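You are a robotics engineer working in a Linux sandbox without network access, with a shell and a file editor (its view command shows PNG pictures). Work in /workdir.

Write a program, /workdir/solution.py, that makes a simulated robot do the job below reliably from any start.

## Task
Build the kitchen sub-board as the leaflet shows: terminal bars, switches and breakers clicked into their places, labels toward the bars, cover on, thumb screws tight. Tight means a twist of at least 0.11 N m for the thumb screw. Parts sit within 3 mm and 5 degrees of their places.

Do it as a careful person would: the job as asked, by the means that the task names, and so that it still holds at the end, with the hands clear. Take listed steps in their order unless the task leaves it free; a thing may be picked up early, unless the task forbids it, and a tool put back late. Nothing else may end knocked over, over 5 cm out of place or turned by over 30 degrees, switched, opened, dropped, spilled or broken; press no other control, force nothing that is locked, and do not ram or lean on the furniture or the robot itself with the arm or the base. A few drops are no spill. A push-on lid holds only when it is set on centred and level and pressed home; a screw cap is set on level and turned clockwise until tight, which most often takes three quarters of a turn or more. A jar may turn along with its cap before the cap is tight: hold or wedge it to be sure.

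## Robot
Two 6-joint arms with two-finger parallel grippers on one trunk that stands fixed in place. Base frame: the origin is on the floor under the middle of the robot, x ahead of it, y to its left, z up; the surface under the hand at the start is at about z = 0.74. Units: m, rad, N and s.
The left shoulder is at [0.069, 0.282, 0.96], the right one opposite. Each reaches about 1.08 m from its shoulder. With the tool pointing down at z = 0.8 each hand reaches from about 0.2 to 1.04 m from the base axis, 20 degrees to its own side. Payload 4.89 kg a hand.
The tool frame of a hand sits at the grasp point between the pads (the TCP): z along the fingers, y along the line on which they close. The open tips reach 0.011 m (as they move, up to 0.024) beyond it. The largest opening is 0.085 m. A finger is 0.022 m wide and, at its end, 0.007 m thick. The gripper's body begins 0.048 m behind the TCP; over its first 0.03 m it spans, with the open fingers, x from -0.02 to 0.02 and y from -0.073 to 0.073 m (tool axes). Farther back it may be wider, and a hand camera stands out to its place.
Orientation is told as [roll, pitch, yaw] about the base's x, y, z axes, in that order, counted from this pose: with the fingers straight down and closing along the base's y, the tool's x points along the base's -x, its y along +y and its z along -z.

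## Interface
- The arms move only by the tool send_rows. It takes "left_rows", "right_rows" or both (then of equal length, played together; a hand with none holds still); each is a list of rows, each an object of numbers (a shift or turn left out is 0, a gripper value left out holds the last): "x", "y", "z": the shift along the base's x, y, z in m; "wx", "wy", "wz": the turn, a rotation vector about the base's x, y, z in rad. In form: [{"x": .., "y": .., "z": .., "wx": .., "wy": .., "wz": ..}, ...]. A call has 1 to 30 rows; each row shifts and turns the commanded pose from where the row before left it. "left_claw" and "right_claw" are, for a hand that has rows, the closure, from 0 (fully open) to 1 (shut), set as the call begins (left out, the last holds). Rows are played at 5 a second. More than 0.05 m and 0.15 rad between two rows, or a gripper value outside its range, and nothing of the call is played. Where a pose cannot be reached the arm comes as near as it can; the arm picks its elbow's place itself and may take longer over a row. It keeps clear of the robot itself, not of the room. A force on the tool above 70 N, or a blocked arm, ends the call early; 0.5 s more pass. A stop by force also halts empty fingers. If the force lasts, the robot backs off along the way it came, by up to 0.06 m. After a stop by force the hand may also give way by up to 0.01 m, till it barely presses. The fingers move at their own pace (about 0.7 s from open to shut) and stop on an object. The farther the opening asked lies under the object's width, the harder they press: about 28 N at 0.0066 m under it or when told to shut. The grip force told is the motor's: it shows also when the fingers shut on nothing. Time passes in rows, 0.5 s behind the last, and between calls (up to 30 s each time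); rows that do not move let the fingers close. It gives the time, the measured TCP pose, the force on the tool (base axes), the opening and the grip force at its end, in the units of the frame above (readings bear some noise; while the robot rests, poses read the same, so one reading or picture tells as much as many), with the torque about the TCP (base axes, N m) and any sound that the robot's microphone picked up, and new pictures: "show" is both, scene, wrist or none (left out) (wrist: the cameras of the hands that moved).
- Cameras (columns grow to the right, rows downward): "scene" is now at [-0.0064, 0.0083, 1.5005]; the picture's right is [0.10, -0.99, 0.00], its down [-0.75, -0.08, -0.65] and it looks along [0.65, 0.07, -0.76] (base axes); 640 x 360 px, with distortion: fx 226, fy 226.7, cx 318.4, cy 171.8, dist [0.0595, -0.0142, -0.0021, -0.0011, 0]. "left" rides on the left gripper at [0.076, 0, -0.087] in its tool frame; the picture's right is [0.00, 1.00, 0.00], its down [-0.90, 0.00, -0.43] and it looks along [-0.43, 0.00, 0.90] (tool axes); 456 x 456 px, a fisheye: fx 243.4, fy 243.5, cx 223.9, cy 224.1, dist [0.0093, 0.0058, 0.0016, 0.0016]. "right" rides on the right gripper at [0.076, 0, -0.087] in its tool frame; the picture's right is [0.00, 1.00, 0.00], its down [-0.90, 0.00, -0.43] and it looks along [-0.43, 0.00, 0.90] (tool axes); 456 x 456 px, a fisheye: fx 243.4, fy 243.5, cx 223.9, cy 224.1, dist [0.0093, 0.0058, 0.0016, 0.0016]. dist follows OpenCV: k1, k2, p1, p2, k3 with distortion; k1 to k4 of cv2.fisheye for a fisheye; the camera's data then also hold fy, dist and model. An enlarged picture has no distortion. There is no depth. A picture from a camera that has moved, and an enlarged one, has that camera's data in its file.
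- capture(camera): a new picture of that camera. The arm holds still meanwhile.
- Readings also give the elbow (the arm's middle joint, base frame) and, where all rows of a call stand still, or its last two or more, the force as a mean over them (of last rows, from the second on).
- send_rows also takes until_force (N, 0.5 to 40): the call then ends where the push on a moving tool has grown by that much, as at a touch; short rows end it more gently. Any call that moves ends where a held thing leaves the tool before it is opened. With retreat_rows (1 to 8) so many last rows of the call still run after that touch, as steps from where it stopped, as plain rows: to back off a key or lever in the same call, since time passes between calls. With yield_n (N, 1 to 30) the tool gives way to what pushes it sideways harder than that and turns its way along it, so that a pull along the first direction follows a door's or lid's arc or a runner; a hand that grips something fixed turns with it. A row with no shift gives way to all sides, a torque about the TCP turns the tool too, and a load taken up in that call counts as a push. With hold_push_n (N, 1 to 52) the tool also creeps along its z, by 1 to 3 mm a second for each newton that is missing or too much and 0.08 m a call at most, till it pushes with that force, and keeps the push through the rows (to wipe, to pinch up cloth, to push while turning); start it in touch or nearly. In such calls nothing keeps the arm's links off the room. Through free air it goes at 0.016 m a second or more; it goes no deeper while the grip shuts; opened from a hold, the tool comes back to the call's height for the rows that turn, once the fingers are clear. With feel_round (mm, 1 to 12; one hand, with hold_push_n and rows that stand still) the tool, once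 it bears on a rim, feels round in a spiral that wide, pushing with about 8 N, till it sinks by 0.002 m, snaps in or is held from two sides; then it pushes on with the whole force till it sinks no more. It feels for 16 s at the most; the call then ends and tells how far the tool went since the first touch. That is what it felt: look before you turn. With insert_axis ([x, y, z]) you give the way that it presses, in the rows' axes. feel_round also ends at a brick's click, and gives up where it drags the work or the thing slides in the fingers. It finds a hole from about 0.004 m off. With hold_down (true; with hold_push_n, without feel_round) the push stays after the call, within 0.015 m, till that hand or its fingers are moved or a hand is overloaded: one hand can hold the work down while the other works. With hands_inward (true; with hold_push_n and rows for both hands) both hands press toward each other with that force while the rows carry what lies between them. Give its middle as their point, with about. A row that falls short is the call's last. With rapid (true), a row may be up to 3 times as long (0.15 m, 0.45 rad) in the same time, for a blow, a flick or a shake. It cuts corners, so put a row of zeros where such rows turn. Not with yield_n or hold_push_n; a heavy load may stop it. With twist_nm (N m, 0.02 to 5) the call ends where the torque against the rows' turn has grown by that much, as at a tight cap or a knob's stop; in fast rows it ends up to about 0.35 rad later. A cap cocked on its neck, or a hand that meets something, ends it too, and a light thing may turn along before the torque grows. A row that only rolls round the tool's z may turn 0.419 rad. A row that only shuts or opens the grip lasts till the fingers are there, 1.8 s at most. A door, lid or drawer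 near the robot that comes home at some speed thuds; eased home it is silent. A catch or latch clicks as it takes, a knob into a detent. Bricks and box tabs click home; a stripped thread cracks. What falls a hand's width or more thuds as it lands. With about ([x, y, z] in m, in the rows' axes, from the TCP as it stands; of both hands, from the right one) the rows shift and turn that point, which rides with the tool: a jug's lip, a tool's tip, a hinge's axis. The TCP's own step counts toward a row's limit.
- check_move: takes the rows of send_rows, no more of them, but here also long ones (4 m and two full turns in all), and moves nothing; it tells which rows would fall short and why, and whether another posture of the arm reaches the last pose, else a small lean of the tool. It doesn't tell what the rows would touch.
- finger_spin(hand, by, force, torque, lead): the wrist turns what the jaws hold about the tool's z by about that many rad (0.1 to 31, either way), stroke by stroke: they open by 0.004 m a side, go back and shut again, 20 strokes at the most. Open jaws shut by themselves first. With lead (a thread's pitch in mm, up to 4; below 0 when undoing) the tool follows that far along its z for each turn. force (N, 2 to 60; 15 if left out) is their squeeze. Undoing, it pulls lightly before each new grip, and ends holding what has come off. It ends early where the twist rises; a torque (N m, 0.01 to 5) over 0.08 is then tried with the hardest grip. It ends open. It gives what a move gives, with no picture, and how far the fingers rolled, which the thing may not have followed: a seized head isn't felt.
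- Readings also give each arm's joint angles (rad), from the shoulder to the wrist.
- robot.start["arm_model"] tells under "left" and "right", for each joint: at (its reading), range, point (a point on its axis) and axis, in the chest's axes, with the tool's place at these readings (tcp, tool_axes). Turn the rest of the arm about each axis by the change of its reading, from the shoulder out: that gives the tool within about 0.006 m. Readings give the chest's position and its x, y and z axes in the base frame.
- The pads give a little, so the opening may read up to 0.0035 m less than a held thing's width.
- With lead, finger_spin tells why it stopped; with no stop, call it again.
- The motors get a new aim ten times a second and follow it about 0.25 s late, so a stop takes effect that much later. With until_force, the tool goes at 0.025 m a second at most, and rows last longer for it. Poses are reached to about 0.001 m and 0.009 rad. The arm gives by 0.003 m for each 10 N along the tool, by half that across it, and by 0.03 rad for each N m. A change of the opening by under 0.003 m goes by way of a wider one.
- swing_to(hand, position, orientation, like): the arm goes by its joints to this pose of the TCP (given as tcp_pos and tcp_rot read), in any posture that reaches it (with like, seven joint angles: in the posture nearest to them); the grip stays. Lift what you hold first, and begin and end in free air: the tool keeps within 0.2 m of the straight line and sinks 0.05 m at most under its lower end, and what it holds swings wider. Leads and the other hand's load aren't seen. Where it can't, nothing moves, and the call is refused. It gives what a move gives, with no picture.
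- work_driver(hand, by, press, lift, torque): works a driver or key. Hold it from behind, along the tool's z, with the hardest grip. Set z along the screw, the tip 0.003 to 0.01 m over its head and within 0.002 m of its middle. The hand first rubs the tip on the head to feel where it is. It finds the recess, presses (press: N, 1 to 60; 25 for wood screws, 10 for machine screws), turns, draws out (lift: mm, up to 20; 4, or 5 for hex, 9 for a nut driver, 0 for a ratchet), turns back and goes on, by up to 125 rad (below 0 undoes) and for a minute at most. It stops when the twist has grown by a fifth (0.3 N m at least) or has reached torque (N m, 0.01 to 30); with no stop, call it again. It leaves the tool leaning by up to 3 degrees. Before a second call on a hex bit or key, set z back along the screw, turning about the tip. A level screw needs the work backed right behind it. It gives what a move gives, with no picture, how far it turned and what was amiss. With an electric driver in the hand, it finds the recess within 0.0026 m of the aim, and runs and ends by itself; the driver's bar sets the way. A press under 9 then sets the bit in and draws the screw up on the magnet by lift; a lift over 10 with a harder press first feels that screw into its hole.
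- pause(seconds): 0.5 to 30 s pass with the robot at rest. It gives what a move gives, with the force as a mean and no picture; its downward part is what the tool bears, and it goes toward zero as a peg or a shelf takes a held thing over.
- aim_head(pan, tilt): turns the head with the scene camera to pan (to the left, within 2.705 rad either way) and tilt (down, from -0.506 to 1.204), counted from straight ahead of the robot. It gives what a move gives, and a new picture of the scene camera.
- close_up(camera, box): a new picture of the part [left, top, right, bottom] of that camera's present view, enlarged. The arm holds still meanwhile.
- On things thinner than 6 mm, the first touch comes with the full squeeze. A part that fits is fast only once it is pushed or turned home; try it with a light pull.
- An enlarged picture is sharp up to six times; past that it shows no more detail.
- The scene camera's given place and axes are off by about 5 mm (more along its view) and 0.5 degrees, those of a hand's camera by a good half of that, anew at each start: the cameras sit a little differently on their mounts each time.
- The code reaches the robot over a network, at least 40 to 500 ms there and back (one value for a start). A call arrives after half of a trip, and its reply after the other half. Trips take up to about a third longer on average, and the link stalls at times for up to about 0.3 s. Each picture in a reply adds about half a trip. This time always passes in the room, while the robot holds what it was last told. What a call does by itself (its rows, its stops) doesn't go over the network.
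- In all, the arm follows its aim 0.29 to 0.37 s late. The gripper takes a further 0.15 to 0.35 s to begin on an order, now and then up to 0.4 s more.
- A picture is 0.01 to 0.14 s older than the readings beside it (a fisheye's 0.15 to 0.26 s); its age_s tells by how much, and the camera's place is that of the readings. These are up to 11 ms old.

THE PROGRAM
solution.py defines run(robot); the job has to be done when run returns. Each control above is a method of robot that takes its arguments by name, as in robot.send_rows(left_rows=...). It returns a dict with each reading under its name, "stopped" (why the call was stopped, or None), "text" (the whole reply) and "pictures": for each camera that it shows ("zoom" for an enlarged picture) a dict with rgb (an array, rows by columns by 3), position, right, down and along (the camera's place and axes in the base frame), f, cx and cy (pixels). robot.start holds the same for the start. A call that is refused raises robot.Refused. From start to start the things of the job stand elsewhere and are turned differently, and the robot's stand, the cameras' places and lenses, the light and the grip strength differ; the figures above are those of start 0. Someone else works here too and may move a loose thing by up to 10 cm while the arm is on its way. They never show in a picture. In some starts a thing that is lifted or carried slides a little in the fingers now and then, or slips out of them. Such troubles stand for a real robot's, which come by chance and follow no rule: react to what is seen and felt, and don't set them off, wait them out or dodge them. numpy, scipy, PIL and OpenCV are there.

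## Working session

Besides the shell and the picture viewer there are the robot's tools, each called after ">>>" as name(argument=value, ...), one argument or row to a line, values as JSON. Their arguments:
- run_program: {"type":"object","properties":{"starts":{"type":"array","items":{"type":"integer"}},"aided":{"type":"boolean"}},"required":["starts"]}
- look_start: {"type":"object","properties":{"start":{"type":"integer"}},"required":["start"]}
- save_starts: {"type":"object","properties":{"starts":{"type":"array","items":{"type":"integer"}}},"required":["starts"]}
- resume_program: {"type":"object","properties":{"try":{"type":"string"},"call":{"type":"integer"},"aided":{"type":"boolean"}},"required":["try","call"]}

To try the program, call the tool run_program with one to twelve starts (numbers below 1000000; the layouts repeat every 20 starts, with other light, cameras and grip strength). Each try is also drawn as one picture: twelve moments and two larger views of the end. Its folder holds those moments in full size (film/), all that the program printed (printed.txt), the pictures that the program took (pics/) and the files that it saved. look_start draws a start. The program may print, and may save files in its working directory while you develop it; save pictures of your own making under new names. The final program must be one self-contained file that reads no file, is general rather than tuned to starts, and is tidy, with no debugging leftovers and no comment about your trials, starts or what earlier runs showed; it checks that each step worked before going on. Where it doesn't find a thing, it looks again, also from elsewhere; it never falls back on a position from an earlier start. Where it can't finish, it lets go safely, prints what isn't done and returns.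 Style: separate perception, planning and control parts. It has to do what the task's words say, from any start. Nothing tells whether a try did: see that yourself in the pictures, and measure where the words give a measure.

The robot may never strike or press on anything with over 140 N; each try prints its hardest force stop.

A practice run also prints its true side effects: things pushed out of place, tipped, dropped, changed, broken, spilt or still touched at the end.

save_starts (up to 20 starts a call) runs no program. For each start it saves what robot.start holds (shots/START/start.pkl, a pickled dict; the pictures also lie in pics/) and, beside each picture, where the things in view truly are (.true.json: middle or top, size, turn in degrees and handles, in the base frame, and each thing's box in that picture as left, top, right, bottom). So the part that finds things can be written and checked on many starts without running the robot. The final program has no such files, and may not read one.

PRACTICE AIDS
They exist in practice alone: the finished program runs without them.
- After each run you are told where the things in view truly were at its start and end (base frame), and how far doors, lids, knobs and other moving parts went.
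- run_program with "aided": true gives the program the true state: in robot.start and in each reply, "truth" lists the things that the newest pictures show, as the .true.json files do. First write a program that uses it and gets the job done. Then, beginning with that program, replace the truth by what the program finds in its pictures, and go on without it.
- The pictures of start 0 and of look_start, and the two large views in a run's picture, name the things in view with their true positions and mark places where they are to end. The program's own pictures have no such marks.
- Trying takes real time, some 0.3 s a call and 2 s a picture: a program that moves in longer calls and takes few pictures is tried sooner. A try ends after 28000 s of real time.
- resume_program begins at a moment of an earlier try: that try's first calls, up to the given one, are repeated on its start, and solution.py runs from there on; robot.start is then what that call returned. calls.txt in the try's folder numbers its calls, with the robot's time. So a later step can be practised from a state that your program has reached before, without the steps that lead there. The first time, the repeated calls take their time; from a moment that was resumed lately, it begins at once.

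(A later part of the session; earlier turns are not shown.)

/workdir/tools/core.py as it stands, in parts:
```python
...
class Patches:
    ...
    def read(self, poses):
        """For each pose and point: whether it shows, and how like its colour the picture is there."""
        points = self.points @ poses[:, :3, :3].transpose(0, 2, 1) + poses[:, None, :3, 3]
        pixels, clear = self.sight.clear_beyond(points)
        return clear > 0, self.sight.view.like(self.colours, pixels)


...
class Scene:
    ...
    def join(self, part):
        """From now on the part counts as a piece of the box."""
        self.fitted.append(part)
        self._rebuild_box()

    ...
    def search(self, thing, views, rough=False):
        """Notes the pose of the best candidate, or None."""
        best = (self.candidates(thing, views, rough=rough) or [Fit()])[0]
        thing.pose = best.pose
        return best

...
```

```bash
cd /workdir; cat src/e_planning.py
```

```text
# ======================================================================================
# Planning
# ======================================================================================

DOWN = frame(np.diag([-1.0, 1.0, -1.0]))    # the tool's axes with the fingers straight down
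CRUISE = 0.125                              # over the table, for the lowest point that travels
MOST_LEAN, MOST_REGRASPS = 1.0, 2
RELEASE_GAP = 2.5 * MM
STROKE = 1.5                                # as far as the fingers can roll beside a switch
MARGINS = {"finger": 1 * MM, "link": 2 * MM, "body": 6 * MM}


class Setback(Exception):
    """A step went otherwise than planned; it may be tried again."""


def beam(start, end, half, beyond):
    """A box around a link's axis: its pose and its half sides."""
    pose = shift(*(start + end) / 2) @ swing(Z, unit(end - start))
    return pose, (half, half, np.linalg.norm(end - start) / 2 + beyond)


class Arm:
    """Where an arm can put its hand, elbow up, and where its links then are."""
    UPPER, FORE, INSET, WRIST, HAND = 0.425, 0.392, 0.134, 0.1, 0.242
    MOST_SPAN, MOST_ROLL = 0.811, 2.85
    OTHERS_ROOM = 0.29      # around the other arm's shoulder

    def __init__(self, name):
        self.name, self.side = name, 1 if name == "left" else -1
        self.base = np.array([0.06, 0.42 * self.side, 0.96])

    def _wrist(self, place, pointing):
        """The wrist's centre, the normal of the arm's plane, and the direction of the link before the hand."""
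        centre = place - self.HAND * pointing
        x, y, _ = centre - self.base
        heading = np.arctan2(y, x) + self.side * np.arcsin(min(1.0, self.INSET / np.hypot(x, y)))
        across = np.array([-np.sin(heading), np.cos(heading), 0])
        return centre, across, unit(np.cross(pointing, across))

    def roll(self, pose):
        """The last joint's angle at this pose of the tool."""
        ahead = self._wrist(pose[:3, 3], pose[:3, 2])[2]
        return np.arctan2(-pose[:3, 0] @ np.cross(ahead, pose[:3, 2]), -pose[:3, 0] @ ahead)

    def pose_at(self, place, pointing, roll):
        ahead = self._wrist(place, pointing)[2]
        x = -np.cos(roll) * ahead - np.sin(roll) * np.cross(ahead, pointing)
        return frame(np.column_stack([x, np.cross(pointing, x), pointing]), place)

    def links(self, pose):
        """The wrist and forearm as solids, or None if the pose is out of reach."""
        centre, across, ahead = self._wrist(pose[:3, 3], pose[:3, 2])
        bend = centre - self.WRIST * ahead
        end = bend + self.side * self.INSET * across
        out = end - self.base
        span = np.linalg.norm(out)
        crowding = np.hypot(*(centre - self.base * (1, -1, 1))[:2]) < self.OTHERS_ROOM
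        if crowding or not 0.22 < span < self.MOST_SPAN or abs(self.roll(pose)) > self.MOST_ROLL:
            return None
        along = (self.UPPER ** 2 - self.FORE ** 2 + span ** 2) / (2 * span)
        elbow = self.base + (along * out + np.sqrt(self.UPPER ** 2 - along ** 2) * np.cross(out, across)) / span
        poses, half = zip(beam(centre + 0.05 * pose[:3, 2], centre, 0.04, 0.045), beam(centre, bend, 0.038, 0.045),
                          beam(bend, end, 0.038, 0.045), beam(end, elbow, 0.04, 0.04))
        return Solids(np.array(poses), np.array(half), np.full(4, 8 * MM))

    def sweep(self, start, end):
        """Close-set poses from start (left out) to end, on which the last joint turns steadily."""
        rolls = self.roll(start), self.roll(end)
        turning = abs(rolls[1] - rolls[0]) + angle_between(start[:3, 2], end[:3, 2])
        count = int(max(apart(start, end)[0] / 0.0149, turning / 0.06)) + 1
        return [self.pose_at((1 - t) * start[:3, 3] + t * end[:3, 3], unit((1 - t) * start[:3, 2] + t * end[:3, 2]),
                             (1 - t) * rolls[0] + t * rolls[1]) for t in np.arange(1, count + 1) / count]


@lru_cache(maxsize=None)
def hand_solids(opening):
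    shape = hand_shape(opening)
    return shape.solids(np.array([MARGINS[kind] for kind in shape.colours[:-1]]))


@dataclass
class Rig:
    """An arm, its hand's opening, and the solids of what it holds in the tool's frame."""
    arm: Arm
    opening: float
    load: Solids = None

    @property
    def solids(self):
        hand = hand_solids(round(self.opening, 4))
        return Solids.joined([hand, self.load]) if self.load else hand

    def slack(self, poses, obstacles, enough=0.01):
        """The least spare room at these poses, up to enough; -1 if one is out of reach."""
        links = [self.arm.links(pose) for pose in poses]
        if not all(links):
            return -1.0
        return Solids.joined([self.solids.at(poses), *links]).slack(obstacles, enough)

    def lowest(self, pose):
        solids = self.solids.at(pose)
        return (solids.poses[:, 2, 3] - (np.abs(solids.poses[:, 2, :3]) * solids.half).sum(1)).min()


def perches(rig, pose, table_z):
    """Poses over this one at travelling height, drawn back towards the shoulder more and more, or else away."""
    rise = max(0.0, table_z + CRUISE - rig.lowest(pose))
    back = unit((rig.arm.base - pose[:3, 3]) * (1, 0.3, 0))
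    return [shift(*(distance * back + rise * Z)) @ pose
            for distance in (0, 0.025, 0.05, 0.1, 0.17, 0.26, -0.06, -0.14)]


def perch(rig, pose, scene, obstacles):
    """The free pose at travelling height that is nearest to this one."""
    return max(perches(rig, pose, scene.table_z), key=lambda p: min(rig.slack([p], obstacles), 0))


def route(rig, start, goal, scene, obstacles):
    """Waypoints to the goal: straight if it is near, else up, across and down."""
    allowed = min(0.0, max(rig.slack([start], obstacles), -0.02), max(rig.slack([goal], obstacles), -0.002)) - 0.5 * MM

    def free(*stops):
        return all(rig.slack(rig.arm.sweep(a, b), obstacles) >= allowed for a, b in zip(stops, stops[1:]))

    def ways_up(pose):
        ways = []
        for top in perches(rig, pose, scene.table_z):
            rise = top[2, 3] - pose[2, 3]
            ways += [stops for stops in ([pose, shift(z=share * rise) @ pose, top] for share in (1, 0.4, 0))
                     if free(*stops)][:1]
        return ways

    if np.hypot(*(goal - start)[:2, 3]) < 0.06 and apart(start, goal)[1] < 0.3 and free(start, goal):
        return [goal]
    ways_out = ways_up(start) or [[start, perch(rig, start, scene, obstacles)]]
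    pairs = itertools.product(enumerate(ways_out), enumerate(ways_up(goal)))
    for (_, out), (_, into) in sorted(pairs, key=lambda pair: pair[0][0] + pair[1][0]):
        if free(out[-1], into[-1]):
            return out[1:] + into[::-1]
    raise Setback("there is no free way")


@dataclass(eq=False)
class Grasp:
    tool: np.ndarray    # the tool's pose in the part's frame
    width: float
    reach: float        # of the fingertips beyond the TCP
    cost: float


def face_grasps(part, axis, block, extra_cost):
    """Grasps that pinch a block of the part along an axis, from all around and at many depths."""
    span = np.reshape(block[:6], (3, 2)) * MM
    closing, width = np.eye(3)[axis], span[axis, 1] - span[axis, 0]
    stations = [[span[k].mean()] if k == axis else np.arange(span[k, 0] + MM / 2, span[k, 1], MM) for k in range(3)]
    face = np.array(list(itertools.product(*stations)))
    enough, reach = min(0.25 * len(face), 100), fingertip(width)
    for tilt in np.radians(np.arange(-180, 180, 15)):
        pointing = apply(turn(closing * tilt), -Z if axis < 2 else -Y)
        sideways = np.cross(closing, pointing)
        for depth, offset in itertools.product(np.arange(-16, 15, 2) * MM, np.arange(-12, 13, 3) * MM):
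            tip = span.mean(1) + depth * pointing + offset * sideways
            behind = (tip - face) @ pointing
            touched = face[(behind > 0) & (behind < PAD_LENGTH) & (np.abs((face - tip) @ sideways) < PAD_WIDTH / 2)]
            if len(touched) >= enough:
                lever = np.hypot(*(touched.mean(0) - span.mean(1))[:2])
                cost = extra_cost + 0.6 * np.log(400 / min(len(touched), 400)) + 40 * lever + 15 * abs(offset)
                for sign in (1, -1):
                    axes = np.column_stack([sign * sideways, sign * closing, pointing])
                    yield Grasp(frame(axes, tip - reach * pointing), width, reach, cost)


@lru_cache(maxsize=None)
def grasps(part):
    return [grasp for pinch in part.pinches for grasp in face_grasps(part, *pinch)]


@lru_cache(maxsize=None)
def suits(part, grasp):
    """Whether nothing of the hand but its pads meets the part."""
    hand = hand_solids(round(grasp.width + 2.6 * MM, 4)).at(grasp.tool @ shift(z=1.2 * MM))
    return hand.slack(part.shape.solids()) > 0


def standoff(part, tool, opening):
    """How far the tool, at this pose in the part's frame, has to draw back to be clear of the part."""
    return fingertip(opening) - apply(inv(tool), part.shape.corners)[:, 2].min() + 12 * MM


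def lean(tool):
    return np.arccos(np.clip(-tool[..., 2, 2], -1, 1))


def tightness(slack):
    return max(0.0, 1 - slack / (5 * MM)) ** 2


def pick_cost(arm, part, pose, grasp, obstacles):
    """The cost of picking the part from this pose, and the opening to come with; None if it cannot be done."""
    tool = pose @ grasp.tool
    closed = Rig(arm, grasp.width).slack([tool @ shift(z=MM), shift(z=0.025) @ tool], obstacles)
    if closed < 0:
        return None
    options = []
    for gap, cost in ((7 * MM, 0), (3.5 * MM, 0.5)):
        opening = min(grasp.width + 2 * gap, WIDEST)
        back = standoff(part, grasp.tool, opening)
        slack = Rig(arm, opening).slack([tool @ shift(z=-share * back) for share in (0, 0.5, 1)], obstacles)
        if slack >= 0:
            options.append((cost + tightness(min(slack, closed)) + 0.03 * arm.roll(tool) ** 2, opening))
        if slack > 2 * MM:
            break
    return min(options, default=None)


def put_cost(arm, tool, width, obstacles):
    """The cost of letting go with the tool at this pose; None if it cannot be done."""
    poses = [tool, tool @ shift(z=-0.03), shift(z=0.025) @ tool, shift(z=0.06) @ tool]
    slack = Rig(arm, width + 2 * RELEASE_GAP).slack(poses, obstacles)
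    if slack >= 0:
        slack = min(slack, Rig(arm, width).slack([tool], obstacles))
    return tightness(slack) + 0.03 * arm.roll(tool) ** 2 if slack >= 0 else None


def best_put(arm, targets, tool, width, obstacles):
    """Of the part's target poses, the one that suits a hold (the tool in the part's frame), with its cost."""
    best = None
    for target in sorted(targets, key=lambda t: abs(arm.roll(t @ tool)))[:8]:
        cost = put_cost(arm, target @ tool, width, obstacles)
        if cost is not None and (best is None or cost < best[0]):
            best = cost, target
            if cost < 0.3:
                break
    return best


def free_places(scene, part):
    """A few level places on the table or on a board with room for the part and the fingers, best first."""
    radius = np.hypot(*part.shape.corners[:, :2].T).max() + 8 * MM
    obstacles, near = scene.obstacles(part), (part.middle + scene.box.middle) / 2
    places = []
    for x, y in itertools.product(np.arange(0.38, 0.8, 0.02), scene.box.pose[1, 3] + np.arange(-0.44, 0.45, 0.02)):
        z, level = scene.table_z, scene.area[0, 1] + 2 * radius < y < scene.area[1, 1] - 2 * radius
        for board in (board for board in scene.boards if board.pose is not None):
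            outside = (np.abs(apply(inv(board.pose), (x, y, z))[:2]) - board.shape.spans[0, :2, 1]).max()
            level &= abs(outside) > radius + 5 * MM
            z += board.shape.spans[0, 2, 1] * (outside < 0)
        column = Solids(shift(x, y, z + 0.2)[None], np.array([[radius, radius, 0.1]]), np.zeros(1))
        foot = Solids(shift(x, y, z + 0.06)[None], np.array([[radius, radius, 0.048]]), np.zeros(1))
        above = Solids(*(values[obstacles.poses[:, 2, 3] > z] for values in vars(obstacles).values()))
        room = Solids.joined([column, foot]).slack(above, 0.07) if level else -1
        if room > 0:
            places.append((np.hypot(x - near[0], y - near[1]) + abs(x - 0.55) - 6 * room, (x, y, z)))
    chosen = []
    for _, place in sorted(places):
        if len(chosen) < 4 and all(np.hypot(*np.subtract(place, other)[:2]) > 0.1 for other in chosen):
            chosen.append(place)
    return chosen


def turned_around(part, up, place):
    """The poses in which the part may rest at the place with that direction up."""
    return [resting(part.shape, up, yaw, np.array(place)) for yaw in np.arange(12) * np.pi / 6]


def level_spin(part, pose):
    """The turn of a round part about its axis that makes its y axis level."""
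    slope_x, slope_y = pose[2, :2]
    if not part.is_round or np.hypot(slope_x, slope_y) < 0.3:
        return frame()
    return turn(Z * np.arctan2(slope_y, slope_x))


def clears_ground(part, pose, options):
    """For each grasp, whether the fingertips stay over the ground that the part rests on at this pose."""
    tools = pose @ np.array([grasp.tool for grasp in options])
    tips = tools[:, 2, 3] + tools[:, 2, 2] * [grasp.reach for grasp in options]
    return tips - np.abs(tools[:, 2, 0]) * PAD_WIDTH / 2 > apply(pose, part.shape.corners)[:, 2].min()


@dataclass
class Goal:
    """Poses that a part may be taken to; they differ by turns about the upright."""
    targets: list
    is_seat: bool = False
    puts: dict = field(default_factory=dict)    # best_put for each (arm, grasp) that has been tried


@dataclass
class Transfer:
    """How a part is to be picked and where it then goes."""
    cost: float
    arm: Arm
    tool: np.ndarray    # the tool's pose in the part's frame
    width: float
    opening: float
    target: np.ndarray
    to_seat: bool


class Planner:
    """Finds the way of a part to its seat that takes the fewest regrasps."""

    def __init__(self, scene, part, arms):
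        self.scene, self.part, self.arms = scene, part, arms
        self.obstacles = scene.obstacles(part)
        self.seat = Goal([scene.box.pose @ part.seat @ spin for spin in part.spins], is_seat=True)
        self.stopovers = {}

    def _queue(self, pose, goal, shunned):
        """The (cost, arm, spin, grasp) with which the hand leans no more than it may, cheapest first."""
        part, options = self.part, grasps(self.part)
        tools = np.array([grasp.tool for grasp in options])
        put_lean = lean(goal.targets[0] @ tools)
        costs = np.array([grasp.cost for grasp in options]) + (3 if goal.is_seat else 1) * put_lean ** 2
        costs += 0.4 * goal.is_seat * (tools[:, :2, 0] @ part.lead_in[:2] < 0)  # the camera sees more on the free side
        can_put = put_lean < (part.lean if goal.is_seat else MOST_LEAN)
        can_put &= clears_ground(part, goal.targets[0], options)
        queue = []
        for spin in (level_spin(part, pose) @ spin for spin in part.spins):
            picks = pose @ spin @ tools
            fine = np.flatnonzero(can_put & (lean(picks) < MOST_LEAN) & clears_ground(part, pose @ spin, options))
            totals = costs + lean(picks) ** 2
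            for failed in shunned:
                totals += 2 * (np.abs(picks[:, :3, 1] @ failed[:3, 1]) > 0.9) * (picks[:, :3, 2] @ failed[:3, 2] > 0.95)
            for arm in self.arms:
                crossing = 0.7 * (arm.side * (pose[1, 3] - self.scene.box.pose[1, 3]) < 0)
                queue += [(totals[k] + crossing, arm, spin, options[k]) for k in fine]
        return sorted(queue, key=lambda entry: entry[0])

    def best_transfer(self, pose, goal, shunned=(), choices=30):
        """The cheapest of the first few transfers from the pose to the goal that can be done, or None."""
        found, hopeless = [], set()
        for cost, arm, spin, grasp in self._queue(pose, goal, shunned):
            if len(found) >= choices or any(cost > transfer.cost for transfer in found):
                break
            bearing = arm, id(spin), grasp.tool[:3, :3].tobytes()
            if bearing in hopeless or goal.puts.get((arm, grasp), True) is None or not suits(self.part, grasp):
                continue
            pick = pick_cost(arm, self.part, pose @ spin, grasp, self.obstacles)
            if not pick:
                drawn_back = pose @ spin @ grasp.tool @ shift(z=-0.015)
                if Rig(arm, grasp.width).slack([drawn_back], self.obstacles) < -6 * MM:
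                    hopeless.add(bearing)
                continue
            if (arm, grasp) not in goal.puts:
                goal.puts[arm, grasp] = best_put(arm, goal.targets, grasp.tool, grasp.width, self.obstacles)
            if goal.puts[arm, grasp]:
                put, target = goal.puts[arm, grasp]
                found.append(Transfer(cost + pick[0] + put, arm, spin @ grasp.tool, grasp.width, pick[1],
                                      target @ inv(spin), goal.is_seat))
        return min(found, key=lambda transfer: transfer.cost, default=None)

    def _stopover(self, regrasps, rest, place):
        """The poses at the place from which the part gets to its seat with so many regrasps. Those are
        preferred from which it also does when it ends up turned a little."""
        poses = turned_around(self.part, self.part.rests[rest], place)
        onward = list(self.goals(regrasps - 1, [place]))
        good = np.array([any(self.best_transfer(pose, goal, choices=1) for goal in onward) for pose in poses])
        safe = good & np.roll(good, 1) & np.roll(good, -1)
        return Goal(list(itertools.compress(poses, safe if safe.any() else good)))

    def goals(self, regrasps, places):
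        """Where the part may be taken so that it gets to its seat with so many regrasps."""
        if not regrasps:
            yield self.seat
            return
        for key in itertools.product([regrasps], range(len(self.part.rests)), places):
            if key not in self.stopovers:
                self.stopovers[key] = self._stopover(*key)
            if self.stopovers[key].targets:
                yield self.stopovers[key]

    def _all_goals(self):
        """The goals from the best on. The last ones only bring the part into the open, any way up."""
        yield self.seat
        places = free_places(self.scene, self.part)
        for regrasps in range(1, MOST_REGRASPS + 1):
            yield from self.goals(regrasps, places)
        for place, up in itertools.product(places[:2], (Z, X, -X, Y, -Y, -Z)):
            yield Goal(turned_around(self.part, up, place))

    def first_transfer(self, shunned):
        for goal in self._all_goals():
            transfer = self.best_transfer(self.part.pose, goal, shunned)
            if transfer:
                return transfer
        raise Setback("there is no way to grasp it")


def plan_turning(scene, screw, arms):
    """The arm that turns a thumb screw, and its tool's pose in the box's frame in the middle of a stroke."""
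    options, obstacles = [], scene.obstacles(scene.box)
    for arm, yaw in itertools.product(arms, (0, np.pi)):
        tool = shift(*screw.seat[:2, 3], (COVER_Z + COVER_TOP + 3) * MM + fingertip(SCREW_HEAD)) @ turn(Z * yaw) @ DOWN
        pose = scene.box.pose @ tool
        if Rig(arm, 0.03).slack([pose @ turn(Z * STROKE * share) for share in (-0.5, 0, 0.5)], obstacles) > 0:
            options.append((abs(arm.roll(pose)) - 10 * arm.side * pose[1, 3], arm, tool))
    if not options:
        raise Setback("neither hand can turn it")
    return min(options, key=lambda option: option[0])[1:]
```

```bash
cd /workdir; cat src/d_scene.py
```

```text
SURE_FIT, GOOD_FIT, FAIR_FIT, POOR_FIT = 0.68, 0.56, 0.45, 0.3
WORK_AREA, CELL = np.array([(0.26, -0.72), (1.2, 0.85)]), 5 * MM
STANDS_BEYOND = 0.7


def table_grid(area):
    return np.dstack(np.meshgrid(*(np.arange(*span, CELL) for span in area.T), indexing="ij"))


def top_view(sights, colour, grid, z, clearance=0.0):
    """How much of the colour shows unexpectedly over each point of the grid, where the sight is clear beyond it."""
    like, seen = np.zeros((2, *grid.shape[:2]))
    for sight in sights:
        pixels, clear = sight.clear_beyond(np.dstack([grid, np.full(grid.shape[:2], z)]))
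        telling = (clear > clearance) & ~sight.expects(colour, pixels)
        like += telling * sight.view.like(COLOURS.index(colour), pixels) ** 2
        seen += telling
    return like / (seen + 0.5)


def colour_spots(sights, thing, grid, table_z, anywhere=False):
    """The few places where a patch of the thing's colour and size shows, best first: in the open or else
    anywhere, also in front of other things and on top of them."""
    size, evidence = thing.shape.radius / CELL, 0
    heights = np.array([0.2, 0.5, 0.9]) * thing.shape.corners[:, 2].max() + 5 * MM
    for height in np.arange(heights[0], heights[-1] + 0.1, 0.015) if anywhere else heights:
        like = top_view(sights, thing.colour, grid, table_z + height, 0 if anywhere else 0.09)
        here, about = (ndimage.gaussian_filter(like, width * size, mode="constant") for width in (0.45, 1.4))
        evidence = np.maximum(evidence, here ** 2 / (here + 4 * about + 1e-6))
    peaks = (evidence == ndimage.maximum_filter(evidence, int(size) + 3)) & (evidence > 0.08 * evidence.max())
    return grid[peaks][np.argsort(-evidence[peaks])][:5]


def rough_poses(sights, thing, places, ups, coarse=False):
    """The resting poses around the places whose colours agree best, best first."""
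    shape = thing.shape
    span = np.linspace(-0.45, 0.45, 7 if coarse else 11) * shape.radius
    steps = np.array([(x, y, 0, 0, 0, 0) for x in span for y in span])
    guesses = []
    for place, up in itertools.product(places, ups):
        turns = np.pi * 2 / (thing.symmetry if abs(up[2]) > 0.99 else 1)
        for yaw in np.arange(0, turns, np.pi / (9 if coarse else 15)):
            pose = resting(shape, up, yaw, place)
            poses = moved(shape, pose, steps)
            scores = colour_scorer(sights, shape, pose, 200)(poses)
            guesses.append((scores.max(), poses[scores.argmax()]))
    chosen = []
    for _, pose in sorted(guesses, key=lambda guess: -guess[0]):
        if len(chosen) < 4 + 3 * coarse and all(apart(pose, other)[1] > 0.5 for other in chosen):
            chosen.append(pose)
    return chosen


def refine(sights, shape, pose, spread, rough=False):
    """Fits colours and then edges, from a pose that may be some way off. A rough fit is one for cameras
    that are not calibrated: its edges are judged in each sight by itself."""
    pose, reach = fit_colours(sights, shape, pose, spread), max(2.5, 0.06 * shape.radius / MM)
    fit = fit_edges(sights, shape, pose, spread, reach)
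    if rough:
        singles = [fit_edges([sight], shape, fit.pose, doubt(5, 0.008), reach / 2) for sight in sights]
        fit.edges = np.average([one.edges for one in singles], weights=[one.seen + 0.001 for one in singles])
    return fit


def free_doubt(thing, odd=False):
    """How far a thing may lie from the nearest of the poses that a search tries: usual or odd ones."""
    size = thing.shape.radius / MM
    if not isinstance(thing, Part):
        return doubt((0.08 * size, 0.08 * size, 2), (0.004, 0.004, 0.08))
    tilt = 0.003 if thing.is_round and not odd else min(0.15, 7 / size)
    return doubt((0.08 * size + 1, 0.08 * size + 1, 4), (tilt, tilt, 0.1)) * (2 if odd else 1)


def follow_up(sights, shape, pose, small, large):
    """Fits a pose that is most likely right to within small, but may be off by large."""
    fit = fit_edges(sights, shape, pose, small, reach=1.5)
    for factor in (0.5, 1.5):
        if fit.merit < SURE_FIT:
            other = refine(sights, shape, pose, factor * large)
            fit = other if other.merit > fit.merit + 0.03 else fit
    return fit


def levelled(pose, table_z):
    """The pose set flat on the table."""
    return shift(*pose[:2, 3], table_z) @ turn(Z * np.arctan2(pose[1, 0], pose[0, 0]))


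def squared(hold, planned):
    """A part's pose in the tool once the pads have centred it and turned its faces parallel to them."""
    middle = apply(inv(planned), 0.015 * Z)
    pose = swing(hold[:3, :3] @ planned[1, :3], Y) @ frame(hold[:3, :3])
    return shift(*(apply(hold, middle) * (1, 0, 1) - apply(pose, middle))) @ pose


class Scene:
    """What is known of the table top."""

    def __init__(self):
        self.table_z, self.area = 0.74, WORK_AREA.copy()
        self.box = back_box()
        self.parts = leaflet_parts()
        self.stands = [leaflet_stand("leaflet stand", "paper"), leaflet_stand("other stand", "card")]
        self.boards = [parts_board("first board"), parts_board("second board")]
        self.block = screw_block()
        self.fitted = []

    @property
    def loose(self):
        return [part for part in self.parts if part not in self.fitted]

    def known(self, *but):
        things = [self.box, *self.stands, *self.boards, self.block, *self.loose]
        return [thing for thing in things if thing.pose is not None and thing not in but]

    def _rebuild_box(self):
        bare = back_box()
        self.box.shape, self.box.colour = bare.shape, bare.colour
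        for part in self.fitted:
            self.box.shape = self.box.shape.with_part(part.shape, part.seat, loosely=part.mouth > 0)
            if part.shape.radius > 0.8 * bare.shape.radius:
                self.box.colour = part.colour

    def join(self, part):
        """From now on the part counts as a piece of the box."""
        self.fitted.append(part)
        self._rebuild_box()

    def detach(self, part):
        """The part counts as loose again, and as lying in its seat."""
        self.fitted.remove(part)
        part.pose = self.box.pose @ part.seat
        self._rebuild_box()

    def sights(self, views, thing):
        return [Sight(view, self.known(thing, *self.boards, self.block)) for view in views]

    def obstacles(self, *but):
        table = Solids(shift(0.8, 0, self.table_z - 0.05)[None], np.array([[0.6, 1.5, 0.05]]), np.zeros(1))
        return Solids.joined([table] + [t.shape.solids(t.margin).at(t.pose) for t in self.known(*but)])

    def has_room(self, thing, pose):
        """Whether the thing can be there: on the table, and not inside anything that is known."""
        middle = apply(pose, thing.shape.middle)
        sunk = self.table_z - apply(pose, thing.shape.corners)[:, 2].min() if isinstance(thing, Part) else 0
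        if (middle[:2] != np.clip(middle[:2], *self.area)).any() or middle[2] < self.table_z or sunk > 7 * MM:
            return False
        twins = [other for other in self.known(thing) if other.colour == thing.colour]
        if any(np.linalg.norm(twin.middle - middle) < 0.7 * thing.shape.radius for twin in twins):
            return False
        others = [t.shape.solids().at(t.pose) for t in self.known(thing, *self.boards)]
        at_post = thing.is_round and self.box.pose is not None and np.hypot(
            *np.abs(apply(inv(self.box.pose), middle)[:2] / MM - (0, RAIL_Y)) - (POST_X, 0)) < 4
        overlap = (9.5 if at_post else 5) * MM
        return not others or thing.shape.solids().at(pose).slack(Solids.joined(others)) > -overlap

    def measure_table(self, views):
        """Narrows the work area sideways to where the wooden table is."""
        grid, sights = table_grid(WORK_AREA), [Sight(view, []) for view in views]
        wood = np.maximum(*(top_view(sights, colour, grid, self.table_z) for colour in ("table", "board")))
        strips = ndimage.label(wood[grid[:, 0, 0] > 0.45].mean(0) > 0.08)[0]
        widest = np.bincount(strips, strips > 0).argmax()
        self.area[:, 1] = grid[0, strips == widest, 1][[0, -1]]

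    def floors(self, part, spot):
        """The heights over the table at which a part's lowest point may be around a spot."""
        column = Solids(shift(*spot, 0.5)[None], np.array([[*[0.6 * part.shape.radius] * 2, 0.5]]), np.zeros(1))
        others = Solids.joined([thing.shape.solids().at(thing.pose) for thing in self.known(part)])
        heights = np.arange(0.005, 0.1, 0.022)
        return [heights[0], *(height for height in heights[1:]
                              if column.at(shift(z=self.table_z + height - 0.012)).slack(others) < 0)]

    def best_fit_at(self, thing, sights, spot, thorough=False, rough=False):
        """The best fit of the thing around a spot on the table. A thorough one also tries odd attitudes
        and places on top of other things."""
        above = np.r_[spot, self.table_z + thing.shape.middle[2]]
        near = [sight for sight in sights if sight.view.holds(above, -0.5 * thing.shape.radius / MM)]
        near.sort(key=lambda sight: sight.view.distance(above) / sight.view.f)
        odd, best = thorough and isinstance(thing, Part), Fit()
        if not near:
            return best
        heights = self.floors(thing, spot) if odd else (0.005 * isinstance(thing, Part),)
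        places = [np.r_[spot, self.table_z + height] for height in heights]
        for pose in rough_poses(near if rough else near[:4], thing, places, thing.odd_ups if odd else thing.ups, odd):
            fit = refine(near, thing.shape, pose, free_doubt(thing, odd), rough)
            if fit.weight > best.weight and self.has_room(thing, fit.pose):
                best = fit
        return best

    def candidates(self, thing, views, thorough=False, rough=False):
        """Fits of the thing at the places where its colour shows, best first."""
        sights, fits = self.sights(views, thing), []
        for spot in colour_spots(sights, thing, table_grid(self.area), self.table_z, thorough):
            fits.append(self.best_fit_at(thing, sights, spot, thorough, rough))
            if fits[-1].weight > SURE_FIT:
                break
        return sorted((fit for fit in fits if fit.weight > POOR_FIT), key=lambda fit: -fit.weight)

    def search(self, thing, views, rough=False):
        """Notes the pose of the best candidate, or None."""
        best = (self.candidates(thing, views, rough=rough) or [Fit()])[0]
        thing.pose = best.pose
        return best

    def search_stand(self, stand, views):
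        """Notes roughly where a stand is. Its colour shows far from its middle, so the search moves on from a find."""
        sights, grid = self.sights(views, stand), table_grid(self.area)
        best = Fit()
        for spot in colour_spots(sights, stand, grid[grid[:, 0, 0] > STANDS_BEYOND], self.table_z):
            for _ in range(2):
                if best.weight < GOOD_FIT:
                    fit = self.best_fit_at(stand, sights, spot, rough=True)
                    best = max(best, fit, key=lambda fit: fit.weight)
                    spot = spot if fit.pose is None else fit.pose[:2, 3]
        stand.pose = best.pose if best.weight > FAIR_FIT else None

    def sharpen_stands(self, views):
        """Fits the stands' edges to views of calibrated cameras."""
        for stand in (stand for stand in self.stands if stand.pose is not None):
            fit = refine(self.sights(views, stand), stand.shape, levelled(stand.pose, self.table_z),
                         doubt((8, 8, 0.3), (0.001, 0.001, 0.03)))
            if fit.merit > GOOD_FIT:
                stand.pose = fit.pose

    def search_block(self, views):
        """Notes on which corner of which board the block sits, if that shows."""
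        sights = self.sights(views, self.block)
        fits = [fit_edges(sights, self.block.shape, board.pose @ spin, doubt(1, 0.005))
                for board in self.boards if board.pose is not None for spin in board.spins]
        best = max(fits, key=lambda fit: fit.edges, default=Fit())
        self.block.pose = best.pose if best.edges > POOR_FIT else None
        return best

    def track(self, thing, views, least=FAIR_FIT, keep_height=False):
        """Brings the pose of a thing that should be about where it was up to date. Tells whether it is there."""
        sights = self.sights([view for view in views if view.holds(thing.middle, -100)], thing)
        if not sights:
            return False
        if thing is self.box:
            pose, small = levelled(thing.pose, self.table_z), doubt((1.5, 1.5, 0.8), (0.002, 0.002, 0.01))
            large = doubt((6, 6, 0.8), (0.002, 0.002, 0.05))
        else:
            pose, large = thing.pose, free_doubt(thing)
            large[2, 2] *= 0.03 if keep_height else 1
            small = np.minimum(doubt(1, 0.02), large)
        fit = follow_up(sights, thing.shape, pose, small, large)
        if fit.merit > least:
            thing.pose = fit.pose
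        return fit.merit > least

    def track_held(self, part, view, tool):
        """The same for a part between the pads, where it can only slide and turn in their plane.
        A picture of a round one tells too little for that, so it is taken to slide downward."""
        closing, sideways = tool[:3, 1], 0.15 if part.is_round else 1
        level = unit(np.cross(closing, Z))
        axes = np.column_stack([level, closing, np.cross(level, closing)])
        small = doubt((sideways, 0.5, 1), (0.008, 0.02 * sideways, 0.008), axes)
        large = doubt((5 * sideways ** 2, 0.5, 5), (0.02, 0.12 * sideways, 0.01), axes)
        sight = Sight(view, self.known(*self.parts, *self.boards, self.block))
        fit = follow_up([sight], part.shape, part.pose, small, large)
        if fit.merit > FAIR_FIT:
            part.pose = fit.pose
        return fit.merit > FAIR_FIT

    def review(self, part, views):
        """Lets a fitted part count as loose again if the views show plainly that it is out of its seat."""
        self.detach(part)
        sights = self.sights(views, part)
        seated = fit_edges(sights, part.shape, part.pose, doubt(0.7, 0.015), reach=1.5)
        if seated.seen > 0.4 and seated.merit < SURE_FIT:
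            other = refine(sights, part.shape, part.pose, free_doubt(part))
            if other.merit > max(seated.merit + 0.1, GOOD_FIT):
                part.pose = other.pose
            elif seated.merit < (FAIR_FIT if part.is_round else POOR_FIT):
                part.lose()
        if self.is_seated(part):
            self.join(part)

    def calibrate(self, camera, views):
        """Fits the camera's correction, the box's pose and the table's height to views of the box."""
        box, before = self.box, camera.correction
        sights = self.sights(views, box)
        fits = [follow_up([sight], box.shape, box.pose, doubt(4, 0.01), doubt((9, 9, 5), (0.01, 0.01, 0.03)))
                for sight in sights]
        sightings = [(view, fit.pose) for view, fit in zip(views, fits) if fit.merit > GOOD_FIT]
        if len(sightings) < 4:
            return False
        fit = Fit(fit_mount(camera, box.shape, box.pose, sightings))
        for reach in (2.5, 1.5):
            fit = fit_edges(sights, box.shape, levelled(fit.pose, fit.pose[2, 3]),
                            doubt(3, (0.0003, 0.0003, 0.02)), reach, camera)
        if fit.merit < GOOD_FIT:
            camera.correction = before
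            return False
        box.pose, self.table_z = fit.pose, fit.pose[2, 3]
        return True

    def seat_of(self, part, pose):
        """Of the part's seats, which differ by turns after which it looks the same, the nearest to the pose."""
        return min((part.seat @ spin for spin in part.spins), key=lambda seat: apart(self.box.pose @ seat, pose)[1])

    def is_seated(self, part, above=3 * MM):
        """Whether the part, as last seen, is in its seat or no more than so far above it."""
        if part.pose is None:
            return False
        seat = self.box.pose @ self.seat_of(part, part.pose)
        x, y, z = part.middle - apply(seat, part.shape.middle)
        angle = angle_between(seat[:3, 2], part.pose[:3, 2]) if part.is_round else apart(seat, part.pose)[1]
        rocking = 0.02 * part.shape.radius * (part.mouth > 0)
        return np.hypot(x, y) < 3 * MM and -4 * MM < z < above + rocking and angle < (0.15 if part.is_round else 0.08)
```

```bash
cd /workdir; cat > tools/st1.py <<'EOF'
import re, glob
rows=[]
for p in sorted(glob.glob('/workdir/runs/0*/log.txt')):
    L=open(p).read().splitlines(); on=False; hist=[]
    for i,l in enumerate(L):
        if '==' in l: on='fitting the' in l and 'thumb' in l; hist=[]
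        if not on: continue
        m=re.search(r'pressed (-?[\d.]+)',l)
        if m:
            f=re.search(r'F \[(.*?)\]',L[i-1]); hist.append('p%s(%s)'%(m.group(1), f.group(1).split()[2] if f else ''))
        if 'hold_push' in l: hist.append('j')
        m=re.search(r'push (True) \[(.*?)\]',l)
        if m:
            after=[x for x in L[i+1:i+7] if 'see' in x and ' th' in x]
            t=re.search(r'\[([^\]]*)\] y\S+ t(\S+) \| true d\[(.*?)\] y\S+ t(\d+)',after[0]) if after else None
            if t:
                z=float(t.group(1).split()[2])-float(t.group(3).split()[2])
                print(p.split('/')[3], ' '.join(hist[-6:]), '| end', m.group(2).split()[2], '| est z', t.group(1).split()[2], 'true z %.1f tilt %s'%(z,t.group(4)))
            hist=[]
EOF
python tools/st1.py | awk '$1>="015"' | cut -c1-130
```

```text
017_start216 p7.9(1) p7.0(0) p4.9(1) p0.1(-0) | end 0.1 | est z 818.1 true z 819.0 tilt 0
017_start216 p6.1(1) p6.0(1) p5.9(1) p5.9(1) p5.8(2) p-4.5(1) | end -4.5 | est z 814.1 true z 819.0 tilt 0
017_start309 p-0.2(0) | end -0.2 | est z 817.2 true z 819.0 tilt 0
017_start309 p5.8(1) p5.8(2) p5.9(1) p5.1(0) p4.9(1) p-1.2(-4) | end -1.2 | est z 816.2 true z 819.0 tilt 0
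019_start401 p1.1(0) | end 1.1 | est z 819.6 true z 819.0 tilt 0
019_start401 p5.1(1) j | end -0.2 | est z 817.5 true z 819.0 tilt 0
019_start404 p10.7(0) p7.2(0) p9.1(-0) p10.8(-1) p9.5(-0) p0.6(-2) | end 0.6 | est z 818.5 true z 819.0 tilt 0
019_start405 p4.1(0) j | end -0.6 | est z 817.7 true z 819.0 tilt 0
019_start405 p3.4(-1) j | end -1.0 | est z 817.7 true z 819.0 tilt 0
019_start408 p6.6(0) j j | end 0.3 | est z 818.1 true z 819.0 tilt 0
019_start408 p-0.3(1) | end -0.3 | est z 818.6 true z 819.0 tilt 0
019_start410 p-0.3(-1) | end -0.3 | est z 817.9 true z 819.0 tilt 0
019_start410 p5.4(0) j | end 0.7 | est z 818.4 true z 819.0 tilt 0
019_start411 p2.9(0) j | end -0.5 | est z 817.5 true z 819.0 tilt 0
019_start411 p5.9(1) j j | end -0.2 | est z 818.1 true z 819.0 tilt 0
019_start414 p7.4(0) p5.7(-0) j | end 0.9 | est z 819.0 true z 819.0 tilt 0
019_start414 p5.0(0) j | end 0.6 | est z 819.0 true z 819.0 tilt 0
019_start418 p3.6(-0) j | end -0.8 | est z 817.5 true z 819.0 tilt 0
019_start418 p6.3(1) j | end 0.1 | est z 818.5 true z 819.0 tilt 0
022_start520 p0.1(-0) | end 0.1 | est z 818.0 true z 819.0 tilt 0
022_start520 p4.0(-1) j | end 0.5 | est z 818.3 true z 819.0 tilt 0
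022_start522 p-0.7(-0) | end -0.7 | est z 817.4 true z 819.0 tilt 0
022_start522 p-1.3(-1) | end -1.3 | est z 817.5 true z 819.0 tilt 0
022_start523 p8.4(1) p8.5(2) p4.1(0) j j | end 1.0 | est z 817.4 true z 819.0 tilt 0
022_start523 p6.1(1) j | end -0.1 | est z 818.0 true z 819.0 tilt 0
022_start524 p8.0(-0) p7.2(-0) p6.6(1) j | end 1.7 | est z 816.7 true z 819.0 tilt 0
022_start524 p5.6(1) j j | end 1.7 | est z 819.9 true z 824.0 tilt 87
022_start524 p-2.4(0) | end -2.4 | est z 815.6 true z 749.0 tilt 90
022_start524 p8.3(2) p8.4(0) p8.6(1) p0.0(0) | end 0.0 | est z 817.3 true z 819.0 tilt 0
022_start526 p9.4(0) p10.3(1) p1.3(-2) | end 1.3 | est z 818.5 true z 819.0 tilt 0
022_start526 p-0.7(-3) | end -0.7 | est z 817.7 true z 819.0 tilt 0
022_start527 p0.4(0) | end 0.4 | est z 818.7 true z 819.0 tilt 0
022_start527 p8.1(0) p4.2(-1) j | end 0.0 | est z 817.9 true z 819.0 tilt 0
022_start529 p-0.4(-3) | end -0.4 | est z 817.7 true z 819.0 tilt 0
022_start529 p7.5(-1) p7.1(-1) p-0.3(0) | end -0.3 | est z 817.5 true z 819.0 tilt 0
022_start532 p6.1(1) j j j | end 1.7 | est z 817.9 true z 819.0 tilt 0
022_start532 j j j p10.2(1) p6.3(0) j | end 1.0 | est z 816.8 true z 819.0 tilt 0
022_start533 p2.0(-0) | end 2.0 | est z 818.3 true z 819.0 tilt 0
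022_start533 p-0.5(-1) | end -0.5 | est z 818.7 true z 819.0 tilt 0
022_start535 j j j p10.6(-1) p5.3(0) j | end -0.8 | est z 818.6 true z 819.0 tilt 0
022_start535 p5.8(1) j j | end 0.5 | est z 819.3 true z 819.0 tilt 0
022_start536 p5.3(1) j | end 0.3 | est z 818.7 true z 819.0 tilt 0
022_start536 p4.2(0) j | end 0.1 | est z 818.7 true z 819.0 tilt 0
022_start537 p-0.3(-0) | end -0.3 | est z 817.9 true z 819.0 tilt 0
022_start537 p-0.6(1) | end -0.6 | est z 818.6 true z 819.0 tilt 0
026_start606 p5.4(1) j | end 0.5 | est z 816.9 true z 819.0 tilt 0
026_start606 p6.2(2) j | end -0.0 | est z 818.3 true z 819.0 tilt 0
026_start613 p-1.3(-0) | end -1.3 | est z 817.4 true z 819.0 tilt 0
026_start613 p-0.7(0) | end -0.7 | est z 817.7 true z 819.0 tilt 0
026_start618 p3.6(-0) j | end -1.1 | est z 818.4 true z 819.0 tilt 0
026_start618 p-0.6(-0) | end -0.6 | est z 818.2 true z 819.0 tilt 0
027_start613 p2.8(-1) j | end 0.1 | est z 818.5 true z 819.0 tilt 0
027_start614 p-0.8(-0) | end -0.8 | est z 817.7 true z 819.0 tilt 0
028_start701 p8.1(-0) p6.5(0) j | end 0.1 | est z 818.0 true z 819.0 tilt 0
028_start705 p0.4(-0) | end 0.4 | est z 818.1 true z 819.0 tilt 0
028_start705 p2.5(-1) | end 2.5 | est z 812.0 true z 819.0 tilt 18
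028_start705 p9.4(-0) p9.5(0) p5.7(-0) j j j | end 2.2 | est z 816.1 true z 819.0 tilt 0
028_start708 p0.8(0) | end 0.8 | est z 818.6 true z 819.0 tilt 0
028_start708 p5.9(0) j | end 2.0 | est z 820.0 true z 819.0 tilt 0
028_start710 p5.2(1) j | end -0.2 | est z 818.2 true z 819.0 tilt 0
028_start710 p6.3(1) j | end 2.2 | est z 817.2 true z 819.0 tilt 0
028_start711 p4.5(2) j j | end -1.1 | est z 816.4 true z 819.0 tilt 0
028_start711 p0.0(-1) | end 0.0 | est z 818.3 true z 819.0 tilt 0
028_start714 p4.2(-1) j | end -0.4 | est z 817.8 true z 819.0 tilt 0
028_start714 p-0.6(-0) | end -0.6 | est z 818.3 true z 819.0 tilt 0
028_start718 p8.2(-1) p6.5(-0) j j | end 0.1 | est z 817.7 true z 819.0 tilt 0
028_start718 p-0.1(-0) | end -0.1 | est z 817.9 true z 819.0 tilt 0
028_start719 j j p7.7(-0) p4.4(-1) j j | end 2.3 | est z 818.2 true z 819.0 tilt 0
028_start719 p-0.6(-0) | end -0.6 | est z 817.3 true z 819.0 tilt 0
```

```bash
cd /workdir; sed -n '/^class Sight/,$p' src/c_perception.py | sed -n '1,260p' | grep -v "^$" | awk '/^def fit_mount/{exit} {print}' | sed -n '45,200p'; grep -n "def resting" -A8 src/*.py
```

```text
        names, colours = np.unique(shape.colours[piece[nearest[keep]]], return_inverse=True)
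        on_shape = piece[keep] >= 0
        areas = np.bincount(colours[on_shape], minlength=len(names)) + 4.0
        self.points = eye + rays[keep] * depth[nearest[keep], None]
        self.colours = np.array([COLOURS.index(name) for name in names], int)[colours]
        self.weights = np.where(on_shape, 1, -0.6) / np.sqrt(areas[colours])
        self.gains = np.maximum(self.weights, 0)
    def read(self, poses):
        """For each pose and point: whether it shows, and how like its colour the picture is there."""
        points = self.points @ poses[:, :3, :3].transpose(0, 2, 1) + poses[:, None, :3, 3]
        pixels, clear = self.sight.clear_beyond(points)
        return clear > 0, self.sight.view.like(self.colours, pixels)
def colour_scorer(sights, shape, pose, count):
    """A function that tells how much the colours speak for poses near this one; hidden parts say nothing."""
    patches = [Patches(sight, shape, pose, count) for sight in sights]
    most = sum(p.gains.sum() for p in patches) + 1.0
    def scores(poses):
        readings = [(p.weights, *p.read(poses)) for p in patches]
        return sum((shown * (like - 0.4)) @ weights for weights, shown, like in readings) / most
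    return scores
def colour_match(sights, shape, pose):
    """How well the colours that show agree, 1 at best, and how much of the shape the best sight shows."""
    agreed, seen, shares = 0.0, 1.0, [0.0]
    for patches in (Patches(sight, shape, pose, 1000) for sight in sights):
        shown, like = (values[0] for values in patches.read(pose[None]))
        agreed, seen = agreed + (shown * like) @ patches.weights, seen + shown @ patches.gains
        shares.append(shown @ patches.gains / (patches.gains.sum() + 1e-9))
    return agreed / seen, max(shares)
def fit_colours(sights, shape, pose, spread):
    """The pose near this one at which the colours agree best."""
    random = np.random.default_rng(0)
    for _ in range(2):
        scorer = colour_scorer(sights, shape, pose, 600)
        mean, width = np.zeros(6), np.ones(6)
        for _ in range(5):
            draws = mean + width * random.normal(size=(100, 6))
            scores = scorer(moved(shape, pose, draws @ spread.T)) - 0.002 * (draws ** 2).sum(1)
            best = draws[np.argsort(scores)[-14:]]
            mean, width = best.mean(0), 0.35 * width + 0.75 * best.std(0)
        pose, spread = moved(shape, pose, spread @ mean)[0], spread * 0.5
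    return pose
class Outline:
    """The edges that a sight shows of a shape, and the picture's edges that belong to them."""
    def __init__(self, sight, shape, pose):
        self.view = view = sight.view
        points, along = shape.edges(apply(inv(pose), view.pose[:3, 3]))
        shown = sight.shows(apply(pose, points))
        self.points, self.along = points[shown], along[shown]
        pixels, normals, grain = self._drawn(pose)
        one, two = (view.cast(shape, pose, pixels + side * normals)[:3] for side in (-1, 1))
        distance, slack = view.distance(apply(pose, self.points)), 5 * grain + 0.3 * MM
        nearest = np.minimum(one[0], two[0])
        contrast = shape.colours[one[1]] != shape.colours[two[1]]
        crease = (one[2] != two[2]) | (np.maximum(one[0], two[0]) > nearest + 2 * slack)
        keep = (np.abs(nearest - distance) < slack) & (contrast | crease)
        self.points, self.along, self.plain = self.points[keep], self.along[keep], contrast[keep]
    def _drawn(self, pose):
        """The points' pixels, the edges' normals in the picture, and a pixel's size at each point."""
        local = inv(self.view.pose) @ pose
        points = apply(local, self.points)
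        pixels = self.view.pixels(points)
        ahead = unit(self.view.pixels(apply(local, self.points + self.along * 1e-5)) - pixels)
        return pixels, ahead[:, ::-1] * (1, -1), points[:, 2] / self.view.f
    def match(self, pose, reach):
        """Finds each point's edge along its normal, within reach mm or, at least, that many pixels."""
        pixels, self.normals, grain = self._drawn(pose)
        self.scale = np.maximum(MM / grain, 1.5)
        span = np.linspace(-1, 1, 21)
        offsets = span * (reach * self.scale + 1)[:, None]
        slopes = sample(self.view.slopes, pixels[:, None] + offsets[..., None] * self.normals[:, None])
        across = slopes[..., :3] * self.normals[:, None, :1] + slopes[..., 3:] * self.normals[:, None, 1:]
        strength = np.linalg.norm(across, axis=2)
        before, at, after = strength[:, :-2], strength[:, 1:-1], strength[:, 2:]
        merit = ((at > before) & (at >= after)) * np.sqrt(at) * np.exp(-1.5 * span[1:-1] ** 2)
        best = np.arange(len(pixels)), merit.argmax(1)
        peak = 0.5 * (after - before)[best] / np.maximum((2 * at - before - after)[best], 1e-6)
        offset = offsets[:, 1:-1][best] + np.clip(peak, -0.5, 0.5) * (offsets[:, 1] - offsets[:, 0])
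        self.found = pixels + offset[:, None] * self.normals
        self.trust = np.clip((at[best] * (merit[best] > 0) - 1) / 2, 0, 1)
    def misses(self, pose):
        """How far each point lies from its edge, in mm or, where pixels are coarse, in 1.5 pixels."""
        return ((self.view.project(apply(pose, self.points)) - self.found) * self.normals).sum(1) / self.scale
    def rates(self, pose, middle):
        """The change of the misses with a step of the shape about its middle, and with one of the camera."""
        points = apply(pose, self.points)
        local = apply(inv(self.view.pose), points)
        pull = np.c_[self.normals, -(self.normals * local[:, :2]).sum(1) / local[:, 2]]
        pull *= (self.view.f / local[:, 2] / self.scale)[:, None]
        outer = pull @ self.view.pose[:3, :3].T
        return np.c_[outer, np.cross(points - middle, outer), -pull, -np.cross(local, pull)]
@dataclass
class Fit:
    pose: np.ndarray = None
    edges: float = 0.0      # the share of the plain edges that were found where the pose puts them
    colours: float = 0.0
    seen: float = 0.0
    @property
    def merit(self):
        return (self.edges + self.colours) / 2
    @property
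    def weight(self):
        """The merit, less for what is mostly hidden."""
        return self.merit * min(1.0, 0.55 + 0.6 * self.seen)
def fit_edges(sights, shape, pose, spread, reach=2.0, camera=None):
    """Draws the shape's edges onto the pictures' edges, from a pose that is known to within spread.
    If a camera is given, its correction is fitted too."""
    unknowns = 12 if camera else 6
    firmness = np.diag(np.r_[np.zeros(6), [(3 * MM) ** -2] * 3, [0.006 ** -2] * 3])[:unknowns, :unknowns]
    firmness[:6, :6] = np.linalg.inv(spread @ spread.T)
    total = np.zeros(unknowns)
    for stage, width in enumerate(np.geomspace(reach, 0.7, 5)):
        if stage % 2 == 0:
            outlines = [Outline(sight, shape, pose) for sight in sights]
        for outline in outlines:
            outline.match(pose, width)
        trust = np.concatenate([o.trust for o in outlines])
        for _ in range(3):
            misses = np.concatenate([o.misses(pose) for o in outlines])
            rates = np.concatenate([o.rates(pose, apply(pose, shape.middle)) for o in outlines])[:, :unknowns]
            weighted = rates.T * (trust / (1 + (misses / (0.3 * width)) ** 2) ** 2 / 0.6 ** 2)
            step = -np.linalg.solve(weighted @ rates + firmness, weighted @ misses + firmness @ total)
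            total += step
            pose = moved(shape, pose, step[:6])[0]
            if camera:
                camera.correction = camera.correction @ nudge(frame(), step[6:])
    plain = np.concatenate([o.plain for o in outlines])
    met = (trust * (np.abs(misses) < 0.5))[plain]
    return Fit(pose, met.sum() / (len(met) + 5), *colour_match(sights, shape, pose))
src/c_perception.py:73:def resting(shape, up, yaw, place):
src/c_perception.py-74-    """The pose in which the shape stands with its direction up on top, its middle over the place."""
src/c_perception.py-75-    pose = turn(Z * yaw) @ swing(up, Z)
src/c_perception.py-76-    lowest = apply(pose, shape.corners)[:, 2].min()
src/c_perception.py-77-    return shift(*(place - np.r_[apply(pose, shape.middle)[:2], lowest])) @ pose
src/c_perception.py-78-
src/c_perception.py-79-
src/c_perception.py-80-@dataclass
src/c_perception.py-81-class Camera:
```

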